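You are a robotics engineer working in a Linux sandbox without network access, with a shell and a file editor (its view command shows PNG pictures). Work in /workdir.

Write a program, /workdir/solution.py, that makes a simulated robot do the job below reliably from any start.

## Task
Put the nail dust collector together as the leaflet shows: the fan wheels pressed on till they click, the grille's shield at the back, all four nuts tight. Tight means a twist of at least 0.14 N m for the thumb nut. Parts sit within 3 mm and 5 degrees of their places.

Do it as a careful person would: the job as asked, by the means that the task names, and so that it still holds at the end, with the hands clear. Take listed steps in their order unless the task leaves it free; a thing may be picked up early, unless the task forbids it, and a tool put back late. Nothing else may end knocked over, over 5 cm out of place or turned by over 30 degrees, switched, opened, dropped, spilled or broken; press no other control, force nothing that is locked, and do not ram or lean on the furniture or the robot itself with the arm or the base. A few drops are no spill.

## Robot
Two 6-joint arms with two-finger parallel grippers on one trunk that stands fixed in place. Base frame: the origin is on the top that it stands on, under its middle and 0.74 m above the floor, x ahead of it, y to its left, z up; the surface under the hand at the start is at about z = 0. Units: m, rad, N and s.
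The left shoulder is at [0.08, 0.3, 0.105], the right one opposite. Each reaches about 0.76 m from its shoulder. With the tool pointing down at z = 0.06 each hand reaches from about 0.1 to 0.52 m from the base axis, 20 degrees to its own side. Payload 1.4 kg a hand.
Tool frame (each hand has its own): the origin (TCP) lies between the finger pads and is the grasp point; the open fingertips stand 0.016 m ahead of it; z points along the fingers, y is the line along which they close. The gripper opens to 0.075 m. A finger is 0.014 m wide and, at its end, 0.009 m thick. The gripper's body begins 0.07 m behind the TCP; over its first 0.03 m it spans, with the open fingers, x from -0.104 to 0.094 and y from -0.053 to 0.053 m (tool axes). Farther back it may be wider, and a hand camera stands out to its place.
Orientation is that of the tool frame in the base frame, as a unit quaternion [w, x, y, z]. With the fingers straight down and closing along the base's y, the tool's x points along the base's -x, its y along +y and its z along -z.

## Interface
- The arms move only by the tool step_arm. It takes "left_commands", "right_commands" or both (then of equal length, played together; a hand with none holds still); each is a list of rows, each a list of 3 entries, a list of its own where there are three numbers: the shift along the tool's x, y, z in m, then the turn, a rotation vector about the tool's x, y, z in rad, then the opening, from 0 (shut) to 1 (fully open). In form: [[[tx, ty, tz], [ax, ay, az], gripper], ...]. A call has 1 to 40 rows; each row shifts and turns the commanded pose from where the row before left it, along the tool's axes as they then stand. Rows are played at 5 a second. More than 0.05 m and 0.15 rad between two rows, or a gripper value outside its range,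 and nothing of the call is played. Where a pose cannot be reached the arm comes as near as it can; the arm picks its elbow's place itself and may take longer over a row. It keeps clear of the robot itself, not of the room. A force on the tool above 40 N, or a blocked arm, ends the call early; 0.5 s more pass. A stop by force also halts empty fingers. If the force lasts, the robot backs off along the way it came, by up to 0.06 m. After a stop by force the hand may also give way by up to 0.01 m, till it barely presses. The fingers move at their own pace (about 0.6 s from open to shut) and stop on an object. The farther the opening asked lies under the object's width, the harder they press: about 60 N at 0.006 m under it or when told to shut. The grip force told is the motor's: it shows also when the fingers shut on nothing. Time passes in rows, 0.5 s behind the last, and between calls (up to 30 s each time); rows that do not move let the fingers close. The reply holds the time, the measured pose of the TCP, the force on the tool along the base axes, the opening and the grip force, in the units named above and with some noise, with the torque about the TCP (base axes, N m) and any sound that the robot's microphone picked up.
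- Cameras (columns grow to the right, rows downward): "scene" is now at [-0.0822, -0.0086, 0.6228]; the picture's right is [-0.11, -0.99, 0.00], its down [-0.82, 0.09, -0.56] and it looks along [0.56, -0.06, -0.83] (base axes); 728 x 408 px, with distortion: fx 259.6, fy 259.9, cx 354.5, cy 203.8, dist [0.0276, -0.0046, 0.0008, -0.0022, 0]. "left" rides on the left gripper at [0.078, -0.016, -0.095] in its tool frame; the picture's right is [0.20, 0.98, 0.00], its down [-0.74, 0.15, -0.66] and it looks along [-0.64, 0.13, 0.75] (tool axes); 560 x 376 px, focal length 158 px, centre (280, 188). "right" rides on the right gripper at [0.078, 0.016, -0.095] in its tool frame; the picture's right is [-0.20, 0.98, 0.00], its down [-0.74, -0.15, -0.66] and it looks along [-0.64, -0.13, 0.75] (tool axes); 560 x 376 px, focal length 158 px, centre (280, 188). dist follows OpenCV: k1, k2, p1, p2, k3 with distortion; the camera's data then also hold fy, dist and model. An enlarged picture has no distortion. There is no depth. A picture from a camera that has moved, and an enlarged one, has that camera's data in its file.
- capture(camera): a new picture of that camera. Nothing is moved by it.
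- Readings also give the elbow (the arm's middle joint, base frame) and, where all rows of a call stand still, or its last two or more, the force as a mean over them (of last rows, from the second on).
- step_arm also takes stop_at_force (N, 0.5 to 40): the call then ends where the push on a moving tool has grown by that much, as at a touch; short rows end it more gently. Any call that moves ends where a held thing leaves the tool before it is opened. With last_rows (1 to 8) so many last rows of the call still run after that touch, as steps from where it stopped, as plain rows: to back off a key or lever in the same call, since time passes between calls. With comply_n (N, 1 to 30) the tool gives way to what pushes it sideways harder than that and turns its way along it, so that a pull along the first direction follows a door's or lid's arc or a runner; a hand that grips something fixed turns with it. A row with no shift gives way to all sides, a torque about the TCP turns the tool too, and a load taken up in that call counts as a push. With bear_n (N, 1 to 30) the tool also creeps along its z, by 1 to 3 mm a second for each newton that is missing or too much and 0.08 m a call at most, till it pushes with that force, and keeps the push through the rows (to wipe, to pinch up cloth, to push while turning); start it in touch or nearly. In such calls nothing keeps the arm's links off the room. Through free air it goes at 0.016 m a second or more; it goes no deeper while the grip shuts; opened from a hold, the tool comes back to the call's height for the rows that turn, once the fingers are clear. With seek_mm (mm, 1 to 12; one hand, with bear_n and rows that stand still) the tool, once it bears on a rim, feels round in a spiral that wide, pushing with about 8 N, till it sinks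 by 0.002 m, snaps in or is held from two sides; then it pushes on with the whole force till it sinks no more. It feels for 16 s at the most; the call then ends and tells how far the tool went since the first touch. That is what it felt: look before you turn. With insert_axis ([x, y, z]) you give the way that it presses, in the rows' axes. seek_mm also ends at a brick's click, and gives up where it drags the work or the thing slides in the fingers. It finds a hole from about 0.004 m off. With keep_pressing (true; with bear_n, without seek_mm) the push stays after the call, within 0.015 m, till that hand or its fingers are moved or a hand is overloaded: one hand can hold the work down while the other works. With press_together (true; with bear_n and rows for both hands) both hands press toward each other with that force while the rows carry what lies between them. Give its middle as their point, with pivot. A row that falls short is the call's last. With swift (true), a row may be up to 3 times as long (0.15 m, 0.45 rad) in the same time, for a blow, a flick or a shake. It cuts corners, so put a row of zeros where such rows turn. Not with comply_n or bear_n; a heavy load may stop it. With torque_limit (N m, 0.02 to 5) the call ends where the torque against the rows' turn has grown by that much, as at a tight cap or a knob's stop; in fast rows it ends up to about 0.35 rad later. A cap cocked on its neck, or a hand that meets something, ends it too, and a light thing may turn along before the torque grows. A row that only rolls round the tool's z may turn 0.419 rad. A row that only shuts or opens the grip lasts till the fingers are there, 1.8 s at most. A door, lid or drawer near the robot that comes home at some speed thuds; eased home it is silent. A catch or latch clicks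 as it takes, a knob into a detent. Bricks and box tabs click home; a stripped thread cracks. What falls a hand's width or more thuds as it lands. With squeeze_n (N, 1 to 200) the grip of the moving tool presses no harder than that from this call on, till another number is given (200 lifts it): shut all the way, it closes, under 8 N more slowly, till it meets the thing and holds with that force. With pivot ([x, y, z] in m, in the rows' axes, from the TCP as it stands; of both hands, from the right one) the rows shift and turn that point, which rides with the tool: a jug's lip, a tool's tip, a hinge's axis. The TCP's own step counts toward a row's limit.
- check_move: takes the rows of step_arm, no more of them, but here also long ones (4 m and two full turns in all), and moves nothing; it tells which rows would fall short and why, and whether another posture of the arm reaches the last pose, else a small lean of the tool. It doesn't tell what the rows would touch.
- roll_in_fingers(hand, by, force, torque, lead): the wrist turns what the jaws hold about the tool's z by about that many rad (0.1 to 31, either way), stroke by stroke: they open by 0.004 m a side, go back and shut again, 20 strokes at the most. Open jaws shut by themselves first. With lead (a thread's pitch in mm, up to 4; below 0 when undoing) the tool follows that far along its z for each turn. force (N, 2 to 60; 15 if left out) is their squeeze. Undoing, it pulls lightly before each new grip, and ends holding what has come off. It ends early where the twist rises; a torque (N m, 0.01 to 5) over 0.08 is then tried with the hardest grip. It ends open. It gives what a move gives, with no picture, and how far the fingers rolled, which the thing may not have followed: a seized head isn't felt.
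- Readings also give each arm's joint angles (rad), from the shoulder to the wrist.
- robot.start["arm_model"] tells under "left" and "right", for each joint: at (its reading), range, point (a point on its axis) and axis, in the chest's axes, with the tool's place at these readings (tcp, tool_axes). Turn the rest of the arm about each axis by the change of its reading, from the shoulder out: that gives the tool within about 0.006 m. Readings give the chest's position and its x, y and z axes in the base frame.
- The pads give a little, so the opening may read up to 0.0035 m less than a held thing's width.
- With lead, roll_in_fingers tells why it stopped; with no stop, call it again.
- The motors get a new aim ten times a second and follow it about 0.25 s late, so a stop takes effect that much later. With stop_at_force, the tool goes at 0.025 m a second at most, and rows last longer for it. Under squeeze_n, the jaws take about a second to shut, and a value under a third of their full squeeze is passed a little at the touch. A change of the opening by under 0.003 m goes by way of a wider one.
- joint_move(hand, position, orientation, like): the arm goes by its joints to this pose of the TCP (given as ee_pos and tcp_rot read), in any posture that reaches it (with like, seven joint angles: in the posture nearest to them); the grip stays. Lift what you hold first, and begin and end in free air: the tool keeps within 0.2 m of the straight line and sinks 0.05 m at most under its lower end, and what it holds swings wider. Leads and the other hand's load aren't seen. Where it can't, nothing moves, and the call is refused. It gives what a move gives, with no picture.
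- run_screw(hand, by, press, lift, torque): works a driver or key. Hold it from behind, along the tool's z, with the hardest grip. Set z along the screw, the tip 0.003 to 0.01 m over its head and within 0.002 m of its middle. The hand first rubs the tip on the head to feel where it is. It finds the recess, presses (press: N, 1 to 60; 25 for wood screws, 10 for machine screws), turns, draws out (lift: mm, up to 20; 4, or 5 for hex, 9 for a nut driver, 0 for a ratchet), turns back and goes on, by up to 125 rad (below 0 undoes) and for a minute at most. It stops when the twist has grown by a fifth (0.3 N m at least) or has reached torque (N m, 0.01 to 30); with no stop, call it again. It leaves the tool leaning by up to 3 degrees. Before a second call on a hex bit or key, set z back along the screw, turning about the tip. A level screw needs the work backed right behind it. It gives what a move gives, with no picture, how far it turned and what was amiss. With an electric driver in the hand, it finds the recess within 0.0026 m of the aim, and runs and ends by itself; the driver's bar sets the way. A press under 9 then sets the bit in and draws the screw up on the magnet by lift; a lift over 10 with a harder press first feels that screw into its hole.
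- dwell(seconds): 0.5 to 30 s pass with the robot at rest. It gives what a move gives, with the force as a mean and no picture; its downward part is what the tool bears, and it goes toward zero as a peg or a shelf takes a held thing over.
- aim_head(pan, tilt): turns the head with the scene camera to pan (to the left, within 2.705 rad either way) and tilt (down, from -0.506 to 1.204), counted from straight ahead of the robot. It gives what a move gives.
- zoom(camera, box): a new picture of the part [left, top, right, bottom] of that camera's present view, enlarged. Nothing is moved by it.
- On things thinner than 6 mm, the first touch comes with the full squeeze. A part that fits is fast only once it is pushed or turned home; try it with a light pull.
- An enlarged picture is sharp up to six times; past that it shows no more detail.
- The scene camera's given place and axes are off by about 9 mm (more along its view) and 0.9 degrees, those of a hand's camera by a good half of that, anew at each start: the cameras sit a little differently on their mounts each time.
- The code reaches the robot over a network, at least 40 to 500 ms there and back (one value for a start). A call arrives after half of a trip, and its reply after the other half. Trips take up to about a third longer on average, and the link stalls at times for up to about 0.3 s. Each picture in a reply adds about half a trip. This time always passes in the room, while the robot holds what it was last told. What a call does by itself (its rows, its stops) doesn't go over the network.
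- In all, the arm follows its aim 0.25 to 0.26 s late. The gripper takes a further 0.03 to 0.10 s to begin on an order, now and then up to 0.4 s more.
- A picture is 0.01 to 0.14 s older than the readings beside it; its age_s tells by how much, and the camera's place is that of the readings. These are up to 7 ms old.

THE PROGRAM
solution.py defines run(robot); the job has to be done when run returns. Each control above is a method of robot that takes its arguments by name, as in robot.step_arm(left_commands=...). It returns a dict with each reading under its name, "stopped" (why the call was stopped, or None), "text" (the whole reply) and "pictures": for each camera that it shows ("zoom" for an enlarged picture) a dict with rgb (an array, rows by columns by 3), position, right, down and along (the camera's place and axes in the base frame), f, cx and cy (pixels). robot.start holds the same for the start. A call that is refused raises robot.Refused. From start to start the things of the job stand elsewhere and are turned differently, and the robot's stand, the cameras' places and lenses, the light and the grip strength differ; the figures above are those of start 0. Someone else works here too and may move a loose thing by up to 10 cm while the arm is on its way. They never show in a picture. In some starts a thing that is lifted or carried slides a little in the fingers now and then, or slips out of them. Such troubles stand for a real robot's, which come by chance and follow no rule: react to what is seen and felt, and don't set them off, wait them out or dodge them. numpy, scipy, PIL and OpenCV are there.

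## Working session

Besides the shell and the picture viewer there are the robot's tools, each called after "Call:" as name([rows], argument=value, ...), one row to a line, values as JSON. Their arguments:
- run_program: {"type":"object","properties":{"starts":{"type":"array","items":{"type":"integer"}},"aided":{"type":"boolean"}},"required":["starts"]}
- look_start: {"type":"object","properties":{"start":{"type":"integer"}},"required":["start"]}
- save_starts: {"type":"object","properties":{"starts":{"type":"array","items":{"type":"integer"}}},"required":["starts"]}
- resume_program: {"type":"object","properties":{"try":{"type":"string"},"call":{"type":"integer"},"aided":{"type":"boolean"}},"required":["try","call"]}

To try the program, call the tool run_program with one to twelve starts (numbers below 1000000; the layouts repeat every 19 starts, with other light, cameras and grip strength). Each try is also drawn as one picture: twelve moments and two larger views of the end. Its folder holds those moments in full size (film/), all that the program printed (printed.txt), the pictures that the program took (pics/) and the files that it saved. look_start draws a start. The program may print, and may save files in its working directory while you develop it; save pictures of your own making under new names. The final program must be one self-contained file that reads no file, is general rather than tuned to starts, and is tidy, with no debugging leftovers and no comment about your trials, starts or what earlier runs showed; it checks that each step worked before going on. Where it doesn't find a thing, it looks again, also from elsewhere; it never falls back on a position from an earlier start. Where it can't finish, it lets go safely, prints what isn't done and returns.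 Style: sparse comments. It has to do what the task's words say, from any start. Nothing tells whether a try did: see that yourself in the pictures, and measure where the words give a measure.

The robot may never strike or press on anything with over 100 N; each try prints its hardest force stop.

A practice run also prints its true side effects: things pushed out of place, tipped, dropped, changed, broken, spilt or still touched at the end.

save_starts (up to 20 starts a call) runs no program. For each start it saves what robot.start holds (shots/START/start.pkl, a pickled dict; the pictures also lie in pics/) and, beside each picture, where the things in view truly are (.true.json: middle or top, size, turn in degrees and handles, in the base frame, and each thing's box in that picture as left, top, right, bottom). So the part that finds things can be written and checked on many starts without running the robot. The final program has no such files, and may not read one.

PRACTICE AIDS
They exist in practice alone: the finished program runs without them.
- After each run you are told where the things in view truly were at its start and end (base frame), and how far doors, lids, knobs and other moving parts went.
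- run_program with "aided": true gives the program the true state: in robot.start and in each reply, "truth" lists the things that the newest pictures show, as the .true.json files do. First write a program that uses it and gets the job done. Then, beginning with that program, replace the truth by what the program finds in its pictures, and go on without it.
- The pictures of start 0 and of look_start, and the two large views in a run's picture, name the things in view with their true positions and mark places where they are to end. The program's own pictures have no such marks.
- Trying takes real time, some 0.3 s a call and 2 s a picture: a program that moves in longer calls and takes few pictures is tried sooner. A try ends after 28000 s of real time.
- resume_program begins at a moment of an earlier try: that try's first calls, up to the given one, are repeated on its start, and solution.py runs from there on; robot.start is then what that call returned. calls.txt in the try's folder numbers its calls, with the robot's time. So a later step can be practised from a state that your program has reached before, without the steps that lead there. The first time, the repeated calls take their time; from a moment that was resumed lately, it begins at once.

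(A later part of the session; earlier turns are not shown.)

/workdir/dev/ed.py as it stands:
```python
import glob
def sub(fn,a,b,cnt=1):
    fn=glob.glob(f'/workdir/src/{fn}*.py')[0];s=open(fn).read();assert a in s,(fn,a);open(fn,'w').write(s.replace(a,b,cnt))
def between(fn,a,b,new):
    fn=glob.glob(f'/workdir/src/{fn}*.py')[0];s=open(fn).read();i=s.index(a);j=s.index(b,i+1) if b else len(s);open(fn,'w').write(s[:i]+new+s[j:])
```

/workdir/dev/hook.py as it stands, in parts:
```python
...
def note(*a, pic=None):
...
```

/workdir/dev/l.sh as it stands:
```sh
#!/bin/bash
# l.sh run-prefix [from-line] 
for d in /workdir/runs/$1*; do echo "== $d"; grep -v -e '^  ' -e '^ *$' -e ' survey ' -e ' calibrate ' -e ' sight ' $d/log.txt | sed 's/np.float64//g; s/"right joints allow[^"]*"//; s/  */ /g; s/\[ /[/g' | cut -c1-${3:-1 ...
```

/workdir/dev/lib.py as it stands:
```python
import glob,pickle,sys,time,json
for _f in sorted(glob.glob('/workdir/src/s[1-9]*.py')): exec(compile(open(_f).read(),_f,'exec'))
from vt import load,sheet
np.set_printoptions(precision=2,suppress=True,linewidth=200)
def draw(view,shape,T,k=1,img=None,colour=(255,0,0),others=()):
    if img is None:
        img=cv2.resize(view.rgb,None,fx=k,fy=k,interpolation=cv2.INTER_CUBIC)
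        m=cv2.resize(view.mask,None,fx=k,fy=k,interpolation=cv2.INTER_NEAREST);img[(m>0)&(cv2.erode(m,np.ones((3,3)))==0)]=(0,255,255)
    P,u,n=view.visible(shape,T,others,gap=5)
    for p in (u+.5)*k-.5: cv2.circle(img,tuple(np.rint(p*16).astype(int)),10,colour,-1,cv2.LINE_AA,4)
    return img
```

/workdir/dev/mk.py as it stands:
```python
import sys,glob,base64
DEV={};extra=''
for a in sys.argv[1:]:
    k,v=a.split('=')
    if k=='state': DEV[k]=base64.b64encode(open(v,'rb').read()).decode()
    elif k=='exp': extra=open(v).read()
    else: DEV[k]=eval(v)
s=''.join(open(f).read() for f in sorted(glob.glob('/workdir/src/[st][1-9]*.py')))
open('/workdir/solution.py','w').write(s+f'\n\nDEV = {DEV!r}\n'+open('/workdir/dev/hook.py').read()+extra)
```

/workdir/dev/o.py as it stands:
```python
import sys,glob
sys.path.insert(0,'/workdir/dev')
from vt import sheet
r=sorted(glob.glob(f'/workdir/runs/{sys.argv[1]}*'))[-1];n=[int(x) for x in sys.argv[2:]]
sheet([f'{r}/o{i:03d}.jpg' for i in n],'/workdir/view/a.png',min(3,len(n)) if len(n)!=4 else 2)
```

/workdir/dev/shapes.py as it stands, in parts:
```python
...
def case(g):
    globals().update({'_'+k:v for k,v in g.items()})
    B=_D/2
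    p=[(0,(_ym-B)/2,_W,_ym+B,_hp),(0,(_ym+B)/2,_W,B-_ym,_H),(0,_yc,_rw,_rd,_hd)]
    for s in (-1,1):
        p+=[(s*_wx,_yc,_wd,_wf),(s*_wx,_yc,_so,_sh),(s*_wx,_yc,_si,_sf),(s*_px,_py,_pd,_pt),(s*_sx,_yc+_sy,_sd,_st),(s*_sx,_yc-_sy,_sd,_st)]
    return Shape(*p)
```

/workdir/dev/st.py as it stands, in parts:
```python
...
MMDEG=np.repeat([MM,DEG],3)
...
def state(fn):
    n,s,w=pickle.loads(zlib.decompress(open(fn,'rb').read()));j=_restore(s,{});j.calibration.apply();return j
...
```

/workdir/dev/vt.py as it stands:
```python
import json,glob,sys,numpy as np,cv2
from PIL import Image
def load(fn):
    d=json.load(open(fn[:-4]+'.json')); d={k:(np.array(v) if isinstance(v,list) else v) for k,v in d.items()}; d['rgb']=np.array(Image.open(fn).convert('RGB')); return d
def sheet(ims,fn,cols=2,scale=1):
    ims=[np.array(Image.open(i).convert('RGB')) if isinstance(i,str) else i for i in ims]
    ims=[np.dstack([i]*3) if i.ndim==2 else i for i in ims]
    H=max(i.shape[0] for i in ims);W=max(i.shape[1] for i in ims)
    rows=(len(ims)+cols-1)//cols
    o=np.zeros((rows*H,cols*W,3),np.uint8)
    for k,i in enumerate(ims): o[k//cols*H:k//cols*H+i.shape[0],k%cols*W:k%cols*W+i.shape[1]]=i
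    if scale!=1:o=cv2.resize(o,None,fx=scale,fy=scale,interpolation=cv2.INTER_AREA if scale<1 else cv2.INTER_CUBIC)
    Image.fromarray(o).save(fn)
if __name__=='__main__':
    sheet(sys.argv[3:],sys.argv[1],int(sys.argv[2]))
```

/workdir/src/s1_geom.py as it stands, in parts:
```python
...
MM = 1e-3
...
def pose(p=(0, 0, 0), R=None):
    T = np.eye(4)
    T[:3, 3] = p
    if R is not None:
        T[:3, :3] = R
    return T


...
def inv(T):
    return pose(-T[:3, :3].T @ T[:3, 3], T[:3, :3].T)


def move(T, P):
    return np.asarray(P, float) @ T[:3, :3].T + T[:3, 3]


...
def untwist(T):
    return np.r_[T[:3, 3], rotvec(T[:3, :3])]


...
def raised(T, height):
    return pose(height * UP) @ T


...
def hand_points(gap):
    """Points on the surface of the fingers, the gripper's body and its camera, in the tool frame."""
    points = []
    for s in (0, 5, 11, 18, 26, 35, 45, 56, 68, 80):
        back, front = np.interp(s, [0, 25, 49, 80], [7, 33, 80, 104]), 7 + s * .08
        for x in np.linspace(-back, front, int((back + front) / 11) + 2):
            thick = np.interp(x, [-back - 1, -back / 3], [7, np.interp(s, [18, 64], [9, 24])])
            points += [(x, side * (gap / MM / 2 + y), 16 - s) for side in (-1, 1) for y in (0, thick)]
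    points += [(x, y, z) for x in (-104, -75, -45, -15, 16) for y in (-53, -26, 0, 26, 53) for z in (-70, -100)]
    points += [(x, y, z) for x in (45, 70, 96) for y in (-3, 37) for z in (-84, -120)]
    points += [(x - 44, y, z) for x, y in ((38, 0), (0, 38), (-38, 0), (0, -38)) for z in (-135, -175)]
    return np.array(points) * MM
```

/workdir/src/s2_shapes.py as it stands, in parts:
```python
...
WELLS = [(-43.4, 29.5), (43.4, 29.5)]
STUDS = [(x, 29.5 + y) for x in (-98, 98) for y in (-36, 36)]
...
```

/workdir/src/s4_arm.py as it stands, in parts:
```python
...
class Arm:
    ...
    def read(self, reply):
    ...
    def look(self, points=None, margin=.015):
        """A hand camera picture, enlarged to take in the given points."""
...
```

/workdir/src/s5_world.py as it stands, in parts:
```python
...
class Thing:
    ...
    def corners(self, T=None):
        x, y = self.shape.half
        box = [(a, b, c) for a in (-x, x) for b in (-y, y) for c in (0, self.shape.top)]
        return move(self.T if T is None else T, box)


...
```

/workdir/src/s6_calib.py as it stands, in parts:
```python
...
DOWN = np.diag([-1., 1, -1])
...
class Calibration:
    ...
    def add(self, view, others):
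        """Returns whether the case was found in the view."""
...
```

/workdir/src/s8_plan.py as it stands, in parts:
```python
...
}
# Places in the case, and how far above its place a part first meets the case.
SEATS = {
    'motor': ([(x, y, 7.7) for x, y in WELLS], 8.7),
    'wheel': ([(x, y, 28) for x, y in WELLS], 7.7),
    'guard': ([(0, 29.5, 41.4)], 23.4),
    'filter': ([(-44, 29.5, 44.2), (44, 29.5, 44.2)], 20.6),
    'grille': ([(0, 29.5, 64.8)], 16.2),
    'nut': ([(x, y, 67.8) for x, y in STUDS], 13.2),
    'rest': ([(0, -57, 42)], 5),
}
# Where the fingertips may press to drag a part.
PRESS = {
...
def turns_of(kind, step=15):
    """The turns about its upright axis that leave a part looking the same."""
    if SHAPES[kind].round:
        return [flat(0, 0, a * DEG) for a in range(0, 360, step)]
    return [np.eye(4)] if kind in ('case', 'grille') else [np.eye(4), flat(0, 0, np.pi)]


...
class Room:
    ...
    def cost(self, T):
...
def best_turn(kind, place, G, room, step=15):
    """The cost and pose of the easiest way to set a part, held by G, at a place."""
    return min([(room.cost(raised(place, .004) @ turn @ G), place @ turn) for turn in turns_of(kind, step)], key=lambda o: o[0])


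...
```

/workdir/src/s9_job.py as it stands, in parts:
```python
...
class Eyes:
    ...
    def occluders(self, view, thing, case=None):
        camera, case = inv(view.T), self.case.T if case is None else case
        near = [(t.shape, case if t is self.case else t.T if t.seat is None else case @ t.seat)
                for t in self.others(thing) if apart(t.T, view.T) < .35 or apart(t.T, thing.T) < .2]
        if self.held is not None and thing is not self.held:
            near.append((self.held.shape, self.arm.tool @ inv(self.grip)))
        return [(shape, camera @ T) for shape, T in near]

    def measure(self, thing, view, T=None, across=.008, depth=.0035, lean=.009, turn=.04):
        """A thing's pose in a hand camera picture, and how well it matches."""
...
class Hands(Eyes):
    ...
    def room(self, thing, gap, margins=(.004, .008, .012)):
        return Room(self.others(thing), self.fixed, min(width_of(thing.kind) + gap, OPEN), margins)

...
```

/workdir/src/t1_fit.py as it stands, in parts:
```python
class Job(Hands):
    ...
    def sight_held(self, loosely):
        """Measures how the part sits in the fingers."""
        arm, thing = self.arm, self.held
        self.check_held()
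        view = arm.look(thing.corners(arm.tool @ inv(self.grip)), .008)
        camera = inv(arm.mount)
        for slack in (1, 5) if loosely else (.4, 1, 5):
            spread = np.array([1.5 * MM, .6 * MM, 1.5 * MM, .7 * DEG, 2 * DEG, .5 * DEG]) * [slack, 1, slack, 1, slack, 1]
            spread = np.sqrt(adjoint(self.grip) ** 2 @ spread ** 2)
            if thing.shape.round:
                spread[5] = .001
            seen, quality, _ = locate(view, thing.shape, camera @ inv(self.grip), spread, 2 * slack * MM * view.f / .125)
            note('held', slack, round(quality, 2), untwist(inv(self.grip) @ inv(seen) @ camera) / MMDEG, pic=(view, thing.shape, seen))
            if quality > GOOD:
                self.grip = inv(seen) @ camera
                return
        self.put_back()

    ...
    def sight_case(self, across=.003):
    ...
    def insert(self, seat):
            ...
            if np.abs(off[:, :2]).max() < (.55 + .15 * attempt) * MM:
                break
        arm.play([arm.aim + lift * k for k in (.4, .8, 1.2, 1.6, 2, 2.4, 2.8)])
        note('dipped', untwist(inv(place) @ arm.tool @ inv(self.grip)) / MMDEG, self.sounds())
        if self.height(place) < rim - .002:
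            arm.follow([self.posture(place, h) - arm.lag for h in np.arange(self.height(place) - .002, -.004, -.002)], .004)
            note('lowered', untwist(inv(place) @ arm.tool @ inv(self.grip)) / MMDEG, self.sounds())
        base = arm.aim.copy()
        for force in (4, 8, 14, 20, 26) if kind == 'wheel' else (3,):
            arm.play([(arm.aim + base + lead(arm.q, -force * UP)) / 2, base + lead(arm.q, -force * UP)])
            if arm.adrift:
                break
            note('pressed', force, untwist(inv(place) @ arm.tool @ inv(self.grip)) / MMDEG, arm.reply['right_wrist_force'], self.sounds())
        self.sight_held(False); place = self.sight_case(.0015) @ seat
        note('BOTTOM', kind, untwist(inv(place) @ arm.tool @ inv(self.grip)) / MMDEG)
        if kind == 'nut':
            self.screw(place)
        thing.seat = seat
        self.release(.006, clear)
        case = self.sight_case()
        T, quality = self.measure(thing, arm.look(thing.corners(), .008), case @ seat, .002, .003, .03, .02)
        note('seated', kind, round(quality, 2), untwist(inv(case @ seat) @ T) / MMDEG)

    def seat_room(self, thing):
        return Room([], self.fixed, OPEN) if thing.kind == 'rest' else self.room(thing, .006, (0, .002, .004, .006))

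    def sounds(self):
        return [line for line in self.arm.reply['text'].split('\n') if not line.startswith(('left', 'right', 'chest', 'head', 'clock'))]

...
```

```bash
cd /workdir; cat > dev/tr.py <<'E'
import pickle,sys,numpy as np
L,V=pickle.load(open(f'/workdir/runs/{sys.argv[1]}/log.pkl','rb'))
lo,hi=int(sys.argv[2]),int(sys.argv[3]); names=sys.argv[4:]
for n,name,k,r in L:
    if lo<=n<=hi and 'truth' in r and name in('zoom','capture') :
        print(n,name,'; '.join(f"{t['name'][-6:]} {np.round(np.array(t['centre'])*1000).astype(int).tolist()} z{t['foot_top_z']} yaw{t['yaw']} tilt{t['tilt']}" for t in r['truth'] if any(x in t['name'] for x in names)))
E
python3 dev/tr.py 022_start2 222 250 wheel; grep -il click start0/* -r; ls view
```

```text
222 zoom  wheel [190, -230, 8] z[0.0, 0.016] yaw-34.0 tilt0;  wheel [380, -237, 100] z[0.092, 0.109] yaw72.0 tilt1
228 zoom  wheel [190, -230, 8] z[0.0, 0.016] yaw-34.0 tilt0;  wheel [380, -235, 50] z[0.041, 0.058] yaw71.0 tilt1
229 zoom  wheel [190, -230, 8] z[0.0, 0.016] yaw-34.0 tilt0;  wheel [380, -235, 50] z[0.041, 0.058] yaw71.0 tilt1
237 zoom  wheel [190, -230, 8] z[0.0, 0.016] yaw-34.0 tilt0;  wheel [381, -235, 53] z[0.044, 0.062] yaw71.0 tilt1
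238 zoom  wheel [190, -230, 8] z[0.0, 0.016] yaw-34.0 tilt0;  wheel [381, -235, 53] z[0.044, 0.062] yaw71.0 tilt1
246 zoom  wheel [190, -230, 8] z[0.0, 0.016] yaw-34.0 tilt0;  wheel [380, -235, 38] z[0.03, 0.046] yaw71.0 tilt1
a.png
b.png
c.png
cal.pkl
case.pkl
fits.pkl
layouts.png
m0.png
m1.png
m2.png
```

```bash
cd /workdir; cat dev/st.py; cat > dev/t14.py <<'E'
import sys; sys.path.insert(0,'/workdir/dev')
from st import *
import pickle
job=state('runs/017_start2/state177.z')
arm=job.arm
for run,calls in (('022_start2',(239,240,243,245)),('020_start2',(234,246,247,248))):
    L,V=pickle.load(open(f'runs/{run}/log.pkl','rb'))
    for n,name,k,r in L:
        if n in calls and name=='step_arm':
            arm.read(r); T=arm.tool
            C=job.case.T
            F=np.array(r['right_wrist_force']);M=np.array(r['right_moment'])
            print(run,n,'tool in case',untwist(inv(C)@T@pose(R=DOWN))/MMDEG,'F',T[:3,:3].T@F,'M',100*T[:3,:3].T@M)
            if n in(245,247):
                t=np.linspace(-1,1,400)
                E=np.vstack([np.c_[t*85.7,0*t+29.5+s*42.8,0*t+66] for s in(-1,1)]+[np.c_[0*t+s*85.7,29.5+42.8*t,0*t+66] for s in(-1,1)])*MM
                X=move(inv(T)@C,E)/MM
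                for y in (-30,-20,-12,12,20,30):
                    m=(abs(X[:,1]-y)<.6)&(X[:,0]<0)
                    print('  y',y,X[m][:1])
                print(move(inv(T)@C,[(x*MM,y*MM,.081) for x,y in STUDS])/MM)
E
python3 dev/t14.py
```

```text
from lib import *
import zlib
for _f in sorted(glob.glob('/workdir/src/t[1-9]*.py')): exec(compile(open(_f).read(),_f,'exec'))
_h=open('/workdir/dev/hook.py').read();exec(_h[_h.index('def _restore'):_h.index('def run')])
MMDEG=np.repeat([MM,DEG],3)
def note(*a,**k): pass
def state(fn):
    n,s,w=pickle.loads(zlib.decompress(open(fn,'rb').read()));j=_restore(s,{});j.calibration.apply();return j
def replay(run,k):
    log,views=pickle.load(open(run+'/log.pkl','rb'));_,n,T,f,c,seen,gap,mount=[v for v in views if v[0]==k][0]
    fn=[x for x in sorted(glob.glob(run+'/pics/*.png')) if int(x.split('/')[-1].split('_')[0])<=n];fn=max(fn,key=lambda x:int(x.split('/')[-1].split('_')[0]))
    v=View(load(fn));v.T=T
    for side in (-1, 1):
        v.cover(move(inv(mount), np.array([(x, side * (gap / MM / 2 + y), z) for z, xs, ys in ((18, (-9, 9), (-2, 5)), (-20, (-45, 14), (-2, 10)), (-66, (-70, 17), (-2, 27))) for x in xs for y in ys]) * MM))
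    return v,seen,[l for l in log if l[0]<=n and 'right_ee_pos' in l[3]][-1][3]
022_start2 239 tool in case [-42.08  29.19  51.49   0.65   0.99 -99.39] F [-0.97 -0.11 -1.72] M [-0.83  3.93  1.97]
022_start2 240 tool in case [-42.38  28.41  50.55   0.27   0.81 -99.37] F [-3.88  0.28 -6.05] M [  0.83 -14.13  -1.89]
022_start2 243 tool in case [-41.91  28.24  47.62  -0.11   0.35 -99.32] F [ -0.02  -0.3  -15.9 ] M [-13.39 -49.66   0.23]
022_start2 245 tool in case [-41.93  27.91  45.03  -0.18   0.28 -99.31] F [  4.94  -0.76 -24.89] M [-23.85 -93.61   2.46]
  y -30 [[-46.69 -30.27 -20.85]]
  y -20 [[-45.1  -20.52 -20.9 ]]
  y -12 [[-43.77 -12.46 -20.94]]
  y 12 [[-39.81  11.7  -21.06]]
  y 20 [[-38.49  19.75 -21.1 ]]
  y 30 [[-36.89  29.5  -21.15]]
[[-43.01 -49.94 -35.75]
 [ 28.04 -61.59 -35.64]
 [-11.28 143.47 -36.71]
 [ 59.77 131.82 -36.6 ]]
020_start2 246 tool in case [-34.35  27.27  64.16   5.06  25.86 -14.83] F [ 11.4    4.94 -21.78] M [  34.65 -207.81   -8.18]
020_start2 247 tool in case [-34.26  27.56  61.74   5.47  25.74 -14.76] F [ 10.61   5.44 -22.56] M [  58.87 -210.34   -9.27]
  y -30 [[-35.4  -30.58 -23.32]]
  y -20 [[-68.25 -20.49 -39.07]]
  y -12 [[-94.01 -12.58 -51.43]]
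  y 12 [[-107.21   11.41  -56.99]]
  y 20 [[-105.33   19.46  -55.76]]
  y 30 [[-102.96   29.59  -54.2 ]]
[[  56.22  -49.14    4.27]
 [  72.41   20.2    14.9 ]
 [-114.1     3.16  -77.42]
 [ -97.9    72.5   -66.79]]
020_start2 248 tool in case [-33.8   27.16  59.31   5.66  25.64 -14.77] F [ 14.89   8.16 -23.9 ] M [  69.99 -213.29  -24.88]
```

```bash
cd /workdir; python3 - <<'E'
import json,glob
seen={}
for f in sorted(glob.glob('shots/*/pics/*scene.true.json')):
    d=json.load(open(f))
    d=d if isinstance(d,list) else d.get('things',d)
    for t in d:
        seen.setdefault(t['name'],set()).add((tuple(t['size']),tuple(t.get('foot_top_z',()))))
for k,v in seen.items(): print(k,v)
E
cat dev/t.py | head -30; cat dev/ba2.py | head -80; grep -h "measure wheel\|measure motor\|measure nut" runs/01[5-9]*/log.txt runs/02*/log.txt | cut -c1-100 | sort -k4,4 | head -50
```

```text
dust collector case {((0.22, 0.165, 0.081), (0.0, 0.081))}
fan motor {((0.032, 0.032, 0.028), (0.0, 0.028))}
pleated filter {((0.079, 0.084, 0.021), (0.0, 0.021))}
fan guard {((0.17, 0.084, 0.022), (0.0, 0.022))}
top grille {((0.22, 0.106, 0.028), (0.0, 0.028))}
wrist rest {((0.194, 0.047, 0.035), (0.0, 0.035))}
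fan wheel {((0.073, 0.073, 0.016), (0.0, 0.016))}
thumb nut {((0.022, 0.022, 0.016), (0.0, 0.017))}
bamboo tray {((0.3, 0.36, 0.03), (0.0, 0.03))}
dust collector leaflet {((0.42, 0.193, 0.265), (0.0, 0.265))}
from lib import *
from lay import *
def world(s):
    th=layout(s);things=[Thing(t['name'].split()[-1],flat(*t['centre'][:2],t['yaw']*DEG)) for t in th if t['name'].split()[-1] in SHAPES]
    fixed=robot_relief()
    for t in th:
        if t['name'].endswith('leaflet'):
            T=flat(*t['centre'][:2],t['yaw']*DEG);w,d=np.array(t['size'][:2])/2
            for y in np.linspace(-d,d,30):
                P=Relief.cell(move(T,[(-w,y,0),(w,y,0),(w,d,0),(-w,d,0)]))[:,::-1].astype(np.int32);m=np.zeros_like(fixed);cv2.fillConvexPoly(m,P,float(min(.27,.02+(y+d)*1.7)));fixed=np.maximum(fixed,m)
    table=cv2.convexHull(np.vstack([footprint(t.shape,t.T,.005) for t in things]+[np.float32([[-.03,.03],[-.03,-.3]])]))[:,0]
    return th,things,fixed,table
if __name__=='__main__':
  ims=[]
  for s in range(19):
    th,things,fixed,table=world(s);t0=time.time()
    case=[t for t in things if t.kind=='case'][0];others=[t for t in things if t is not case]
    room=Room(others,fixed,.03);H=ranked_holds(case,room,range(-40,41,8));ok=None
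    for cost,T,clash in case_places(case,others,fixed,table):
        r2=Room([t for t in others if t not in clash],fixed,.03)
        if any(r2.cost(T@G,.04)<np.inf for c,G in H): ok=1;break
    out=[s,ok,len(H),round(cost,1),round(reach_of(T),2),round(bearing_of(T)/DEG),[t.kind for t in clash]]
    im=drawlay(th,str(s));cv2.polylines(im,[np.array([px(p) for p in footprint(case.shape,T)])],True,(255,0,0),1,cv2.LINE_AA,4)
    for t in clash:
        o=[u for u in things if u is not t];H=ranked_holds(t,Room(o,fixed,width_of(t.kind)+.02),range(-32,33,8));P=free_places(t,o,fixed,table,[footprint(case.shape,T,.03)])
        if not H or not P: out.append(f'NO {t.kind} {len(H)} {len(P)}');continue
        cv2.line(im,px(t.T[:2,3]),px(P[0][1][:2,3]),(255,0,255),1,cv2.LINE_AA,4);t.T=P[0][1]
    case.T=T
    for t in list(others):
        if t.kind in('motor','wheel'):
from common import *
from scipy.spatial import cKDTree
def bundle2(make,g,free,views,Cs,W,rounds=(12,8,5,3,3,2,2),st=.0006,sr=.002,verbose=True):
    """Cs: camera poses in world; W: object pose (x,y,z,yaw free)"""
    g=dict(g);n=len(free);E_=[np.zeros(6) for v in views]
    for reach in rounds:
      for sub in range(2):
        S=make(g);Ss=[make({**g,k:g[k]+1e-4}) for k in free]
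        N=n+4+6*len(views);H=np.zeros((N,N));b=np.zeros(N);H[:n,:n]=np.eye(n)/2**2;H[n:n+4,n:n+4]=np.diag(1/np.array([.003,.003,.001,.03])**2);qs=[]
        for i,v in enumerate(views):
            T=twist(E_[i])@inv(Cs[i])@W;sl=slice(n+4+6*i,n+10+6*i)
            pr=1/np.array([st]*3+[sr]*3)**2;H[sl,sl]+=np.diag(pr);b[sl]+=pr*E_[i]
            P,u,nn=v.visible(S,T);ok,E=v.last
            if len(P)<10: continue
            at,s_=v.edges(u,nn,reach);sc=max(reach/2.5,.8);d,w=pick_edges(np.zeros(len(P)),at,s_,sc);qs.append(np.mean((abs(d)<1)&(w>.05)));w=w/(2*sc)**2
            J=v.slopes(move(T,P),nn);eye=inv(T)[:3,3];A=np.zeros((len(P),N));A[:,sl]=J
            Jo=J[:,:3]@T[:3,:3]
            for j,S2 in enumerate(Ss):
                E2=S2.outline(eye)
                if E2.shape==E.shape and np.abs(E2-E)[:,:3].max()<1e-5: dP=(E2[ok,:3]-P)/1e-4
                else:
                    dd,k=cKDTree(E2[:,:3]).query(P); dP=(E2[k,:3]-P)/1e-4*(dd<1e-6)[:,None]
                A[:,j]=(Jo*dP).sum(1)
            A[:,n:n+3]=Jo;A[:,n+3]=(Jo*np.cross([0,0,1],P)).sum(1)
            H+=A.T@(A*w[:,None]);b+=A.T@(d*w)
        dx=-np.linalg.solve(H,b)*1.2
        for k,x in zip(free,dx):g[k]+=x
        W=W@twist(np.r_[dx[n:n+3],0,0,dx[n+3]])
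        for i in range(len(views)):E_[i]=E_[i]+dx[n+4+6*i:n+10+6*i]
    sd=np.sqrt(np.diag(np.linalg.inv(H)))
    if verbose:print('q',np.round(qs,2),' '.join(f'{k}={g[k]:.2f}({s:.2f})' for k,s in zip(free,sd)),'W',W[:3,3]*1000,np.degrees(rvec(W[:3,:3])[2]).round(1))
    return g,W,[twist(e)@inv(C)@W for e,C in zip(E_,Cs)]
112 241s measure motor 0.71 [ 2.1  0.4 -5.4 -0.6  0.  -0.3] #1
112 255s measure motor 0.73 [ 1.9 -1.2 -5.3 -1.   0.2 -0.4] #15
146 287s measure motor 0.85 [-1.2 -1.  -1.7 -0.3  0.6  0. ] #11
149 294s measure motor 0.75 [ 1.9 -1.  -6.2 -1.   0.  -0.4] #12
177 332s measure motor 0.84 [-1.9 -1.9 -2.  -1.   0.7  0. ] #20
41 107s measure motor 0.68 [ 3.6 -2.8 -5.1 -1.3 -0.3 -0.9] #7
56 127s measure motor 0.84 [ 3.7 -0.1 -1.6  0.1 -0.3 -0.3] #8
55 126s measure nut 0.58 [ 0.3 -3.  -1.  -0.7 -0.7 -0.8] #8
188 339s measure wheel 0.63 [ 2.1 -0.9 -4.7 -0.4 -0.5 -0. ] #1
188 341s measure wheel 0.65 [ 3.1 -0.6 -5.3 -0.3 -1.  -0.1] #1
196 343s measure wheel 0.67 [ 3.1 -0.3 -5.1 -1.   1.3 -0.1] #1
211 373s measure wheel 0.64 [-7.  -1.7 -5.2  0.3 -0.6  0.5] #2
41 105s measure wheel 0.78 [ 0.6  1.7 -0.1  0.5  0.1  0.2] #7
```

```bash
cd /workdir; cat > /tmp/p.py <<'E'
import sys; sys.path.insert(0,'/workdir/dev')
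from ed import *
sub('s1',"np.interp(s, [0, 25, 49, 80], [7, 33, 80, 104])","np.interp(s, [0, 32, 56, 75], [7, 40, 80, 104])")
between('s8',"# Places in the case","# Where the fingertips",'''# Places in the case, and how far above its place a part first meets the case.
SEATS = {
    'motor': ([(x, y, 5.4) for x, y in WELLS], 11),
    'wheel': ([(x, y, 25.5) for x, y in WELLS], 7.5),
    'guard': ([(0, 29.5, 41.4)], 23.4),
    'filter': ([(-44, 29.5, 44.2), (44, 29.5, 44.2)], 20.6),
    'grille': ([(0, 29.5, 64.8)], 14.2),
    'nut': ([(x, y, 67.8) for x, y in STUDS], 11.2),
    'rest': ([(0, -57, 42)], 5),
}
''')
sub('s8',"""    return min([(room.cost(raised(place, .004) @ turn @ G), place @ turn) for turn in turns_of(kind, step)], key=lambda o: o[0])""",
"""    tool = raised(place, .0065 * (kind == 'motor'))
    return min([(room.cost(tool @ turn @ G), place @ turn) for turn in turns_of(kind, step)], key=lambda o: o[0])""")
sub('t1',"""else self.room(thing, .006, (0, .002, .004, .006))""","""else self.room(thing, .006, np.arange(4) * .002 + .004 * (thing.kind != 'motor'))""")
sub('t1',"2 * slack * MM * view.f / .125)","2 * slack * MM * view.f / .125, self.occluders(view, thing))")
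sub('t1',"(4, 8, 14, 20, 26) if kind","(4, 8, 14, 20, 26, 32) if kind")
sub('t1',"""        self.sight_held(False); place = self.sight_case(.0015) @ seat
        note('BOTTOM', kind, untwist(inv(place) @ arm.tool @ inv(self.grip)) / MMDEG)
""","""            if self.sounds():
                break
        place = self.sight_case(.0015) @ seat
        T, quality = self.measure(thing, arm.look(thing.corners(arm.tool @ inv(self.grip)), .008), arm.tool @ inv(self.grip), .002, .003, .03, .02)
        note('BOTTOM', kind, quality, untwist(inv(place) @ T) / MMDEG)
""")
E
python3 /tmp/p.py; python3 dev/mk.py until=7 state=runs/017_start2/state177.z
```

```text
(no output)
```

Call:
resume_program(try="017_start2", call=177, aided=true)

```text
start 2: the program ran to its end; ended at 507 s after 130 calls; force stops 0; side effects: none; picture: runs/023_start2/film.png
truly, at the start (base frame, m): dust collector case middle [0.486, -0.269, 0.041], turned 143.0 degrees; fan motor middle [0.291, 0.009, 0.014], turned -33.0 degrees; pleated filter middle [0.548, -0.476, 0.011], turned 134.0 degrees; fan motor middle [0.264, -0.107, 0.014], turned -133.0 degrees; pleated filter middle [0.657, -0.524, 0.011], turned 145.0 degrees; fan guard middle [0.486, -0.584, 0.011], turned -54.0 degrees; top grille middle [0.317, -0.406, 0.014], turned 141.0 degrees; wrist rest middle [0.713, -0.428, 0.018], turned 135.0 degrees; fan wheel middle [0.19, -0.23, 0.008], turned -34.0 degrees; fan wheel middle [0.063, -0.103, 0.008], turned -21.0 degrees; thumb nut middle [0.348, -0.121, 0.008], turned -135.0 degrees; thumb nut middle [0.403, -0.017, 0.008], turned 113.0 degrees; thumb nut middle [0.231, -0.154, 0.008], turned -58.0 degrees; thumb nut middle [0.171, -0.094, 0.008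], turned 83.0 degrees; bamboo tray middle [0.288, 0.391, 0.015], turned 45.0 degrees; dust collector leaflet middle [0.242, -0.609, 0.133], turned 132.0 degrees
truly, at the end (base frame, m): dust collector case middle [0.392, -0.183, 0.041], turned 111.0 degrees; pleated filter middle [0.548, -0.476, 0.011], turned 134.0 degrees; pleated filter middle [0.657, -0.524, 0.011], turned 145.0 degrees; fan guard middle [0.458, -0.565, 0.011], turned -53.0 degrees; top grille middle [0.317, -0.406, 0.014], turned 141.0 degrees; wrist rest middle [0.713, -0.428, 0.018], turned 135.0 degrees; fan wheel middle [0.349, -0.154, 0.034], turned -78.0 degrees; fan wheel middle [0.38, -0.234, 0.034], turned 148.0 degrees; thumb nut middle [0.199, 0.045, 0.008], turned -89.0 degrees; thumb nut middle [0.403, -0.017, 0.008], turned 113.0 degrees; thumb nut middle [0.231, -0.154, 0.008], turned -58.0 degrees; thumb nut middle [0.171, -0.094, 0.008], turned 83.0 degrees; bamboo tray middle [0.288, 0.391, 0.015], turned 45.0 degrees; dust collector leaflet middle [0.242, -0.609, 0.133], turned 132.0 degrees; jade polish bottle middle [0.8, -0.656, 0.038], turned 149.0 degrees; mixing saucer middle [0.758, -0.762, 0.009], turned 135.0 degrees
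p
    thing = self.fetch(kind, seat)
  File "solution.py", line 1581, in fetch
    elif self.pick(thing, holds[0][1]):
         ~~~~~~~~~^^^^^^^^^^^^^^^^^^^^
  File "solution.py", line 1420, in pick
    raise Trouble(f'the fingers missed the {kind}')
<run_path>.Trouble: the fingers missed the guard
```

```bash
cd /workdir; dev/l.sh 023 100 200 | grep -v -e 'measure case' -e ' held 0.4'
```

```text
== /workdir/runs/023_start2
185 0s fetch wheel [64.9 -101.1] [] 
193 0s stow wheel 5.4 [64.9 -101.1] [249.3 -29.7] 
196 343s measure wheel 0.65 [3.3 -0.6 -5.4 -0.4 -0.8 -0.1] #1
200 349s at grasp wheel 0.9 [1.1 0.6 -2.9 -0.6 0.4 -0.2] [-0.1 -0.5 -0.2 0.5 0.6 0.2] 
201 351s grip 21.9 53.0 [1.9 -0. -2.8 -0. 0.7 -0. ] 
205 364s put [0.5 -0.8 -3.4 -0.2 -0.7 -0.2] 
208 368s fetch wheel [249.5 -28.7] [(2.2), (2.2), (2.2)] 
211 373s measure wheel 0.6 [-4.5 -1.6 -5. 0.4 -0.9 1.1] #2
214 379s at grasp wheel 1.2 [-0.6 1.3 0.9 -0.2 -0.5 -0.1] [0.1 -0.6 0.1 0. 0.5 0.5] 
215 381s grip 22.4 53.3 [-1.1 0. 0.5 -0. -0.4 -0. ] 
217 382s held 1 0.64 [0.2 0.4 -0.3 -0.7 -0.7 -0.2] #3
217 382s turn 2.2 
229 401s hover 0.51 [-0.3 -0.3 6.2 -0.4 -0.1 0.3] 
230 408s dipped [0.9 1.1 0.9 0.1 -0.9 0.3] [] 
231 409s lowered [0.6 0.5 1. 0. -0.7 0.3] [] 
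232 410s pressed 4 [0.8 -0.2 0.2 -0.3 -0.5 0.3] [1.3, 0.9, 9.8] [] 
233 411s pressed 8 [0.8 -0.2 -1. -0.4 -0.6 0.2] [-2.2, -1.0, 11.0] [] 
234 412s pressed 14 [2. -2. -2. -0.8 -0.8 0.3] [-1.2, -0.1, 16.5] [] 
235 413s pressed 20 [2.7 -3. -3.4 -1.3 -1.1 0.2] [-1.8, -1.6, 21.0] [] 
236 414s pressed 26 [4.9 -3. -6.6 -1.9 -1.8 0.1] [-2.1, -2.6, 26.1] [] 
237 415s pressed 32 [5.7 -2.7 -10.2 -1.8 -2.3 0.2] [-5.4, -4.0, 27.3] [] 
239 415s measure wheel 0.66 [0.1 -0.3 -0.1 0.4 0.6 0. ] #8
239 415s BOTTOM wheel 0.6633046919143165 [3.1 -3.5 -1.2 -1.4 -0.2 -0.3] 
244 423s measure wheel 0.63 [0.8 0.8 -1.7 -0.8 -0.5 0.3] #10
244 423s seated wheel 0.63 [0.8 0.8 -1.7 -0.8 -0.5 0.3] 
244 423s CHECKPOINT 3 
252 423s fetch wheel [191.6 -229.7] [(2.3), (2.3), (2.3)] 
255 431s measure wheel 0.65 [0.9 -1.1 -3.2 -0.1 0.2 -0.2] #11
259 437s at grasp wheel 0.4 [0.3 -0.4 0.2 -0.1 -0.1 0.1] [-0.1 0.1 -0.3 0.1 0.4 0.2] 
260 438s grip 22.7 52.8 [0.3 -0. 0.2 -0. -0.1 -0. ] 
262 439s held 1 0.75 [-0.3 0.5 0.1 -0.2 0.6 -0.2] #12
262 439s turn 2.2 
272 453s hover 0.53 [-0.3 -0.5 8. 0. 0.2 -0. ] 
273 458s dipped [-0.5 -1.4 4.7 -0.3 0.9 0.4] [] 
274 460s lowered [-1. -0.8 4.6 0.4 0.9 0.4] [] 
275 461s pressed 4 [0. -0.5 1. 0.5 0.6 0.3] [-0.2, 1.0, 9.8] [] 
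276 462s pressed 8 [0.2 -0.8 0.4 0.4 0.6 0.3] [0.0, 0.4, 12.3] [] 
277 463s pressed 14 [0.9 -1.6 -1.1 0.2 0. 0.5] [-0.7, 0.5, 16.5] [] 
278 464s pressed 20 [1.7 -2.4 -2.8 0. -0.6 0.7] [-4.5, 0.1, 22.6] [] 
279 466s pressed 26 [1.3 -4.7 -6.7 -0.8 -0.9 1. ] [-4.0, 0.6, 25.3] [] 
280 467s pressed 32 [1.7 -5.5 -9.7 -1.1 -1.4 0.9] [-6.1, 0.4, 27.7] [] 
282 467s measure wheel 0.67 [-0. -0.1 0.6 0.5 0.5 0. ] #17
282 467s BOTTOM wheel 0.6664657484975168 [2. -1.3 0.8 0.6 -1.3 1.2] 
287 473s measure wheel 0.7 [0.4 -0.8 -1.5 -0.8 0.3 -0.1] #19
287 473s seated wheel 0.7 [0.4 -0.8 -1.5 -0.8 0.3 -0.1] 
287 473s CHECKPOINT 4 
287 473s fetch guard [479.7 -584.2] [(1.4), (2.4), (4.6)] 
290 480s measure guard 0.87 [-9.8 -4. 3. -0.3 0. -0.2] #20
290 480s fetch guard [488.6 -590. ] [(2.9), (3.8)] 
293 483s measure guard 0.83 [0.8 0.1 2.5 0.1 -0.5 0.1] #21
303 502s at grasp guard 5.4 [-2.4 -3.9 -3.1 1.1 -1. -0.1] [0.1 -0.2 -1.4 -1.4 1. 0.4] 
304 503s grip 0.0 40.5 [-1.3 -0. 0. 0. -0.6 -0. ] 
307 507s Traceback (most recent call last):
<run_path>.Trouble: the fingers missed the guard
307 507s real 211 cpu 29 
```

```bash
cd /workdir; python3 - <<'E'
import pickle
L,V=pickle.load(open('runs/023_start2/log.pkl','rb'))
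keys=set()
for n,name,k,r in L:
    for key in r:
        if key not in keys: keys.add(key); print(n,key)
    if 'lick' in r['text'] or 'ound' in r['text']: print(n,name,[l for l in r['text'].split('\n') if 'lick' in l or 'ound' in l])
    if (229<=n<=243 or 272<=n<=286 or 293<=n<=306) and name=='step_arm': print(n, r['right_ee_pos'], r['right_wrist_force'], r['right_moment'], r['right_finger_gap'])
E
python3 dev/tr.py 023_start2 222 300 wheel guard; cat runs/023_start2/printed.txt | head; python3 dev/o.py 023_start2 8 10 17 21
```

```text
178 stopped
178 text
178 every row is in reach
178 truth
194 clock
194 left_ee_pos
194 left_tcp_rot
194 left_wrist_force
194 left_moment
194 left_finger_gap
194 left_grip_force
194 left_joint angles
194 left_elbow
194 right_ee_pos
194 right_tcp_rot
194 right_wrist_force
194 right_moment
194 right_finger_gap
194 right_grip_force
194 right_joint angles
194 right_elbow
194 right joints allow a turn about the tool's z of
194 chest position
194 chest axes
194 head pan, tilt
196 3.77 times; it has an f, cx and cy of its own
201 left_mean force
201 right_mean force
211 3.33 times; it has an f, cx and cy of its own
217 3.63 times; it has an f, cx and cy of its own
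221 1.68 times; it has an f, cx and cy of its own
228 3.66 times; it has an f, cx and cy of its own
229 1.41 times; it has an f, cx and cy of its own
230 [0.3827, -0.2229, 0.055] [-6.0, -1.1, 2.5] [0.24, -0.15, 0.02] 0.0224
231 [0.3831, -0.2226, 0.0553] [2.4, 0.4, 5.5] [0.28, -0.04, 0.04] 0.0224
232 [0.383, -0.2217, 0.0546] [1.3, 0.9, 9.8] [0.34, -0.09, 0.2] 0.0224
233 [0.3829, -0.2219, 0.0535] [-2.2, -1.0, 11.0] [0.52, -0.16, 0.11] 0.0224
234 [0.3823, -0.2198, 0.0525] [-1.2, -0.1, 16.5] [0.63, -0.23, 0.14] 0.0224
235 [0.3821, -0.2191, 0.0511] [-1.8, -1.6, 21.0] [0.81, -0.26, 0.13] 0.0224
236 [0.3804, -0.2191, 0.0476] [-2.1, -2.6, 26.1] [0.94, -0.36, 0.19] 0.0224
237 [0.3798, -0.219, 0.0438] [-5.4, -4.0, 27.3] [1.03, -0.56, 0.19] 0.0224
238 1.26 times; it has an f, cx and cy of its own
240 [0.3832, -0.2224, 0.0532] [-4.1, 0.0, 6.0] [0.21, -0.04, 0.01] 0.0225
241 [0.3814, -0.2213, 0.0534] [-2.2, -0.2, 7.5] [0.12, 0.0, 0.02] 0.0293
242 [0.3783, -0.2206, 0.095] [0.7, -0.5, -2.4] [0.01, -0.06, 0.02] 0.0294
243 1.56 times; it has an f, cx and cy of its own
244 4.26 times; it has an f, cx and cy of its own
255 3.17 times; it has an f, cx and cy of its own
262 3.36 times; it has an f, cx and cy of its own
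266 1.90 times; it has an f, cx and cy of its own
271 3.35 times; it has an f, cx and cy of its own
273 [0.3471, -0.1442, 0.0581] [-3.4, -0.1, 3.8] [-0.07, 0.03, -0.05] 0.0227
274 [0.3471, -0.1437, 0.0582] [3.0, -0.2, 8.6] [-0.17, 0.18, 0.01] 0.0227
275 [0.3478, -0.144, 0.0546] [-0.2, 1.0, 9.8] [-0.24, -0.31, -0.08] 0.0227
276 [0.348, -0.1444, 0.0539] [0.0, 0.4, 12.3] [-0.2, -0.39, -0.09] 0.0227
277 [0.3476, -0.145, 0.0525] [-0.7, 0.5, 16.5] [-0.29, -0.61, -0.08] 0.0227
278 [0.3474, -0.1458, 0.0509] [-4.5, 0.1, 22.6] [-0.37, -0.84, -0.11] 0.0225
279 [0.3455, -0.1466, 0.0467] [-4.0, 0.6, 25.3] [-0.41, -0.97, -0.08] 0.0225
280 [0.3451, -0.1472, 0.0437] [-6.1, 0.4, 27.7] [-0.45, -1.24, -0.11] 0.0225
281 1.30 times; it has an f, cx and cy of its own
283 [0.348, -0.1453, 0.0536] [-1.0, 1.0, 7.8] [-0.29, -0.29, -0.04] 0.0226
284 [0.3467, -0.147, 0.0536] [-1.5, 0.4, 8.4] [-0.2, -0.25, -0.09] 0.0294
285 [0.3422, -0.148, 0.0961] [-1.3, -0.8, -2.6] [0.05, -0.04, 0.0] 0.0293
286 1.74 times; it has an f, cx and cy of its own
287 3.97 times; it has an f, cx and cy of its own
290 2.59 times; it has an f, cx and cy of its own
293 2.64 times; it has an f, cx and cy of its own
294 [0.5117, -0.6227, 0.098] [-13.7, 7.6, -6.1] [-0.51, -0.87, 0.01] 0.027
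295 [0.501, -0.614, 0.0559] [-4.4, 3.9, 1.8] [-0.13, -0.13, -0.09] 0.027
296 [0.4958, -0.6124, 0.0545] [0.2, 0.8, 3.8] [-0.17, -0.3, -0.11] 0.0276
297 [0.4922, -0.6095, 0.0534] [9.0, -5.0, 7.8] [0.09, 0.24, -0.12] 0.0274
298 [0.4953, -0.6117, 0.0538] [-10.3, 8.0, 0.3] [-0.19, -0.23, -0.07] 0.0275
299 [0.4957, -0.6122, 0.0539] [8.9, -5.0, 10.3] [0.27, 0.33, -0.22] 0.0273
300 [0.5012, -0.6159, 0.0556] [6.9, -3.5, 8.5] [0.05, 0.1, -0.26] 0.0273
301 [0.4966, -0.6117, 0.043] [9.7, -6.3, 6.5] [0.0, -0.04, -0.1] 0.0275
302 [0.4915, -0.6083, 0.042] [11.2, -7.2, 4.8] [0.02, 0.11, -0.06] 0.0274
303 [0.4892, -0.6071, 0.0407] [-9.3, 6.8, -0.5] [-0.3, -0.3, 0.0] 0.0277
304 [0.4877, -0.6061, 0.037] [-1.7, 0.4, 0.5] [-0.2, -0.22, -0.02] 0.0
305 [0.4895, -0.6072, 0.0335] [5.9, -2.5, 3.1] [-0.09, 0.03, -0.12] 0.0
306 [0.4889, -0.6066, 0.0336] [3.0, -1.4, 2.5] [-0.14, -0.08, -0.07] 0.021
228 zoom  guard [486, -584, 11] z[0.0, 0.022] yaw-54.0 tilt0;  wheel [190, -230, 8] z[0.0, 0.016] yaw-34.0 tilt0;  wheel [381, -234, 47] z[0.038, 0.056] yaw146.0 tilt2
229 zoom  guard [486, -584, 11] z[0.0, 0.022] yaw-54.0 tilt0;  wheel [190, -230, 8] z[0.0, 0.016] yaw-34.0 tilt0;  wheel [381, -234, 47] z[0.038, 0.056] yaw146.0 tilt2
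238 zoom  guard [486, -584, 11] z[0.0, 0.022] yaw-54.0 tilt0;  wheel [190, -230, 8] z[0.0, 0.016] yaw-34.0 tilt0;  wheel [379, -234, 35] z[0.025, 0.046] yaw146.0 tilt3
239 zoom  guard [486, -584, 11] z[0.0, 0.022] yaw-54.0 tilt0;  wheel [190, -230, 8] z[0.0, 0.016] yaw-34.0 tilt0;  wheel [379, -234, 35] z[0.025, 0.046] yaw146.0 tilt3
243 zoom  guard [486, -584, 11] z[0.0, 0.022] yaw-54.0 tilt0;  wheel [190, -230, 8] z[0.0, 0.016] yaw-34.0 tilt0;  wheel [380, -234, 34] z[0.027, 0.042] yaw148.0 tilt0
244 zoom  guard [486, -584, 11] z[0.0, 0.022] yaw-54.0 tilt0;  wheel [190, -230, 8] z[0.0, 0.016] yaw-34.0 tilt0;  wheel [380, -234, 34] z[0.027, 0.042] yaw148.0 tilt0
255 zoom  guard [486, -584, 11] z[0.0, 0.022] yaw-54.0 tilt0;  wheel [190, -230, 8] z[0.0, 0.016] yaw-34.0 tilt0;  wheel [380, -234, 34] z[0.027, 0.042] yaw148.0 tilt0
262 zoom  guard [486, -584, 11] z[0.0, 0.022] yaw-54.0 tilt0;  wheel [188, -234, 32] z[0.023, 0.04] yaw-35.0 tilt1;  wheel [380, -234, 34] z[0.027, 0.042] yaw148.0 tilt0
266 zoom  guard [486, -584, 11] z[0.0, 0.022] yaw-54.0 tilt0;  wheel [349, -153, 103] z[0.094, 0.111] yaw-84.0 tilt1;  wheel [380, -234, 34] z[0.027, 0.042] yaw148.0 tilt0
271 zoom  guard [486, -584, 11] z[0.0, 0.022] yaw-54.0 tilt0;  wheel [349, -153, 50] z[0.041, 0.058] yaw-84.0 tilt1;  wheel [380, -234, 34] z[0.027, 0.042] yaw148.0 tilt0
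272 zoom  guard [486, -584, 11] z[0.0, 0.022] yaw-54.0 tilt0;  wheel [349, -153, 50] z[0.041, 0.058] yaw-84.0 tilt1;  wheel [380, -234, 34] z[0.027, 0.042] yaw148.0 tilt0
281 zoom  guard [486, -584, 11] z[0.0, 0.022] yaw-54.0 tilt0;  wheel [349, -155, 37] z[0.027, 0.046] yaw-83.0 tilt2;  wheel [380, -234, 34] z[0.027, 0.042] yaw148.0 tilt0
282 zoom  guard [486, -584, 11] z[0.0, 0.022] yaw-54.0 tilt0;  wheel [349, -155, 37] z[0.027, 0.046] yaw-83.0 tilt2;  wheel [380, -234, 34] z[0.027, 0.042] yaw148.0 tilt0
286 zoom  guard [486, -584, 11] z[0.0, 0.022] yaw-54.0 tilt0;  wheel [349, -154, 34] z[0.027, 0.042] yaw-78.0 tilt0;  wheel [380, -234, 34] z[0.027, 0.042] yaw148.0 tilt0
287 zoom  guard [486, -584, 11] z[0.0, 0.022] yaw-54.0 tilt0;  wheel [349, -154, 34] z[0.027, 0.042] yaw-78.0 tilt0;  wheel [380, -234, 34] z[0.027, 0.042] yaw148.0 tilt0
290 zoom  guard [486, -584, 11] z[0.0, 0.022] yaw-54.0 tilt0;  wheel [349, -154, 34] z[0.027, 0.042] yaw-78.0 tilt0;  wheel [380, -234, 34] z[0.027, 0.042] yaw148.0 tilt0
293 zoom  guard [486, -584, 11] z[0.0, 0.022] yaw-54.0 tilt0;  wheel [349, -154, 34] z[0.027, 0.042] yaw-78.0 tilt0;  wheel [380, -234, 34] z[0.027, 0.042] yaw148.0 tilt0
p
    thing = self.fetch(kind, seat)
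  File "solution.py", line 1581, in fetch
    elif self.pick(thing, holds[0][1]):
         ~~~~~~~~~^^^^^^^^^^^^^^^^^^^^
  File "solution.py", line 1420, in pick
    raise Trouble(f'the fingers missed the {kind}')
<run_path>.Trouble: the fingers missed the guard
```

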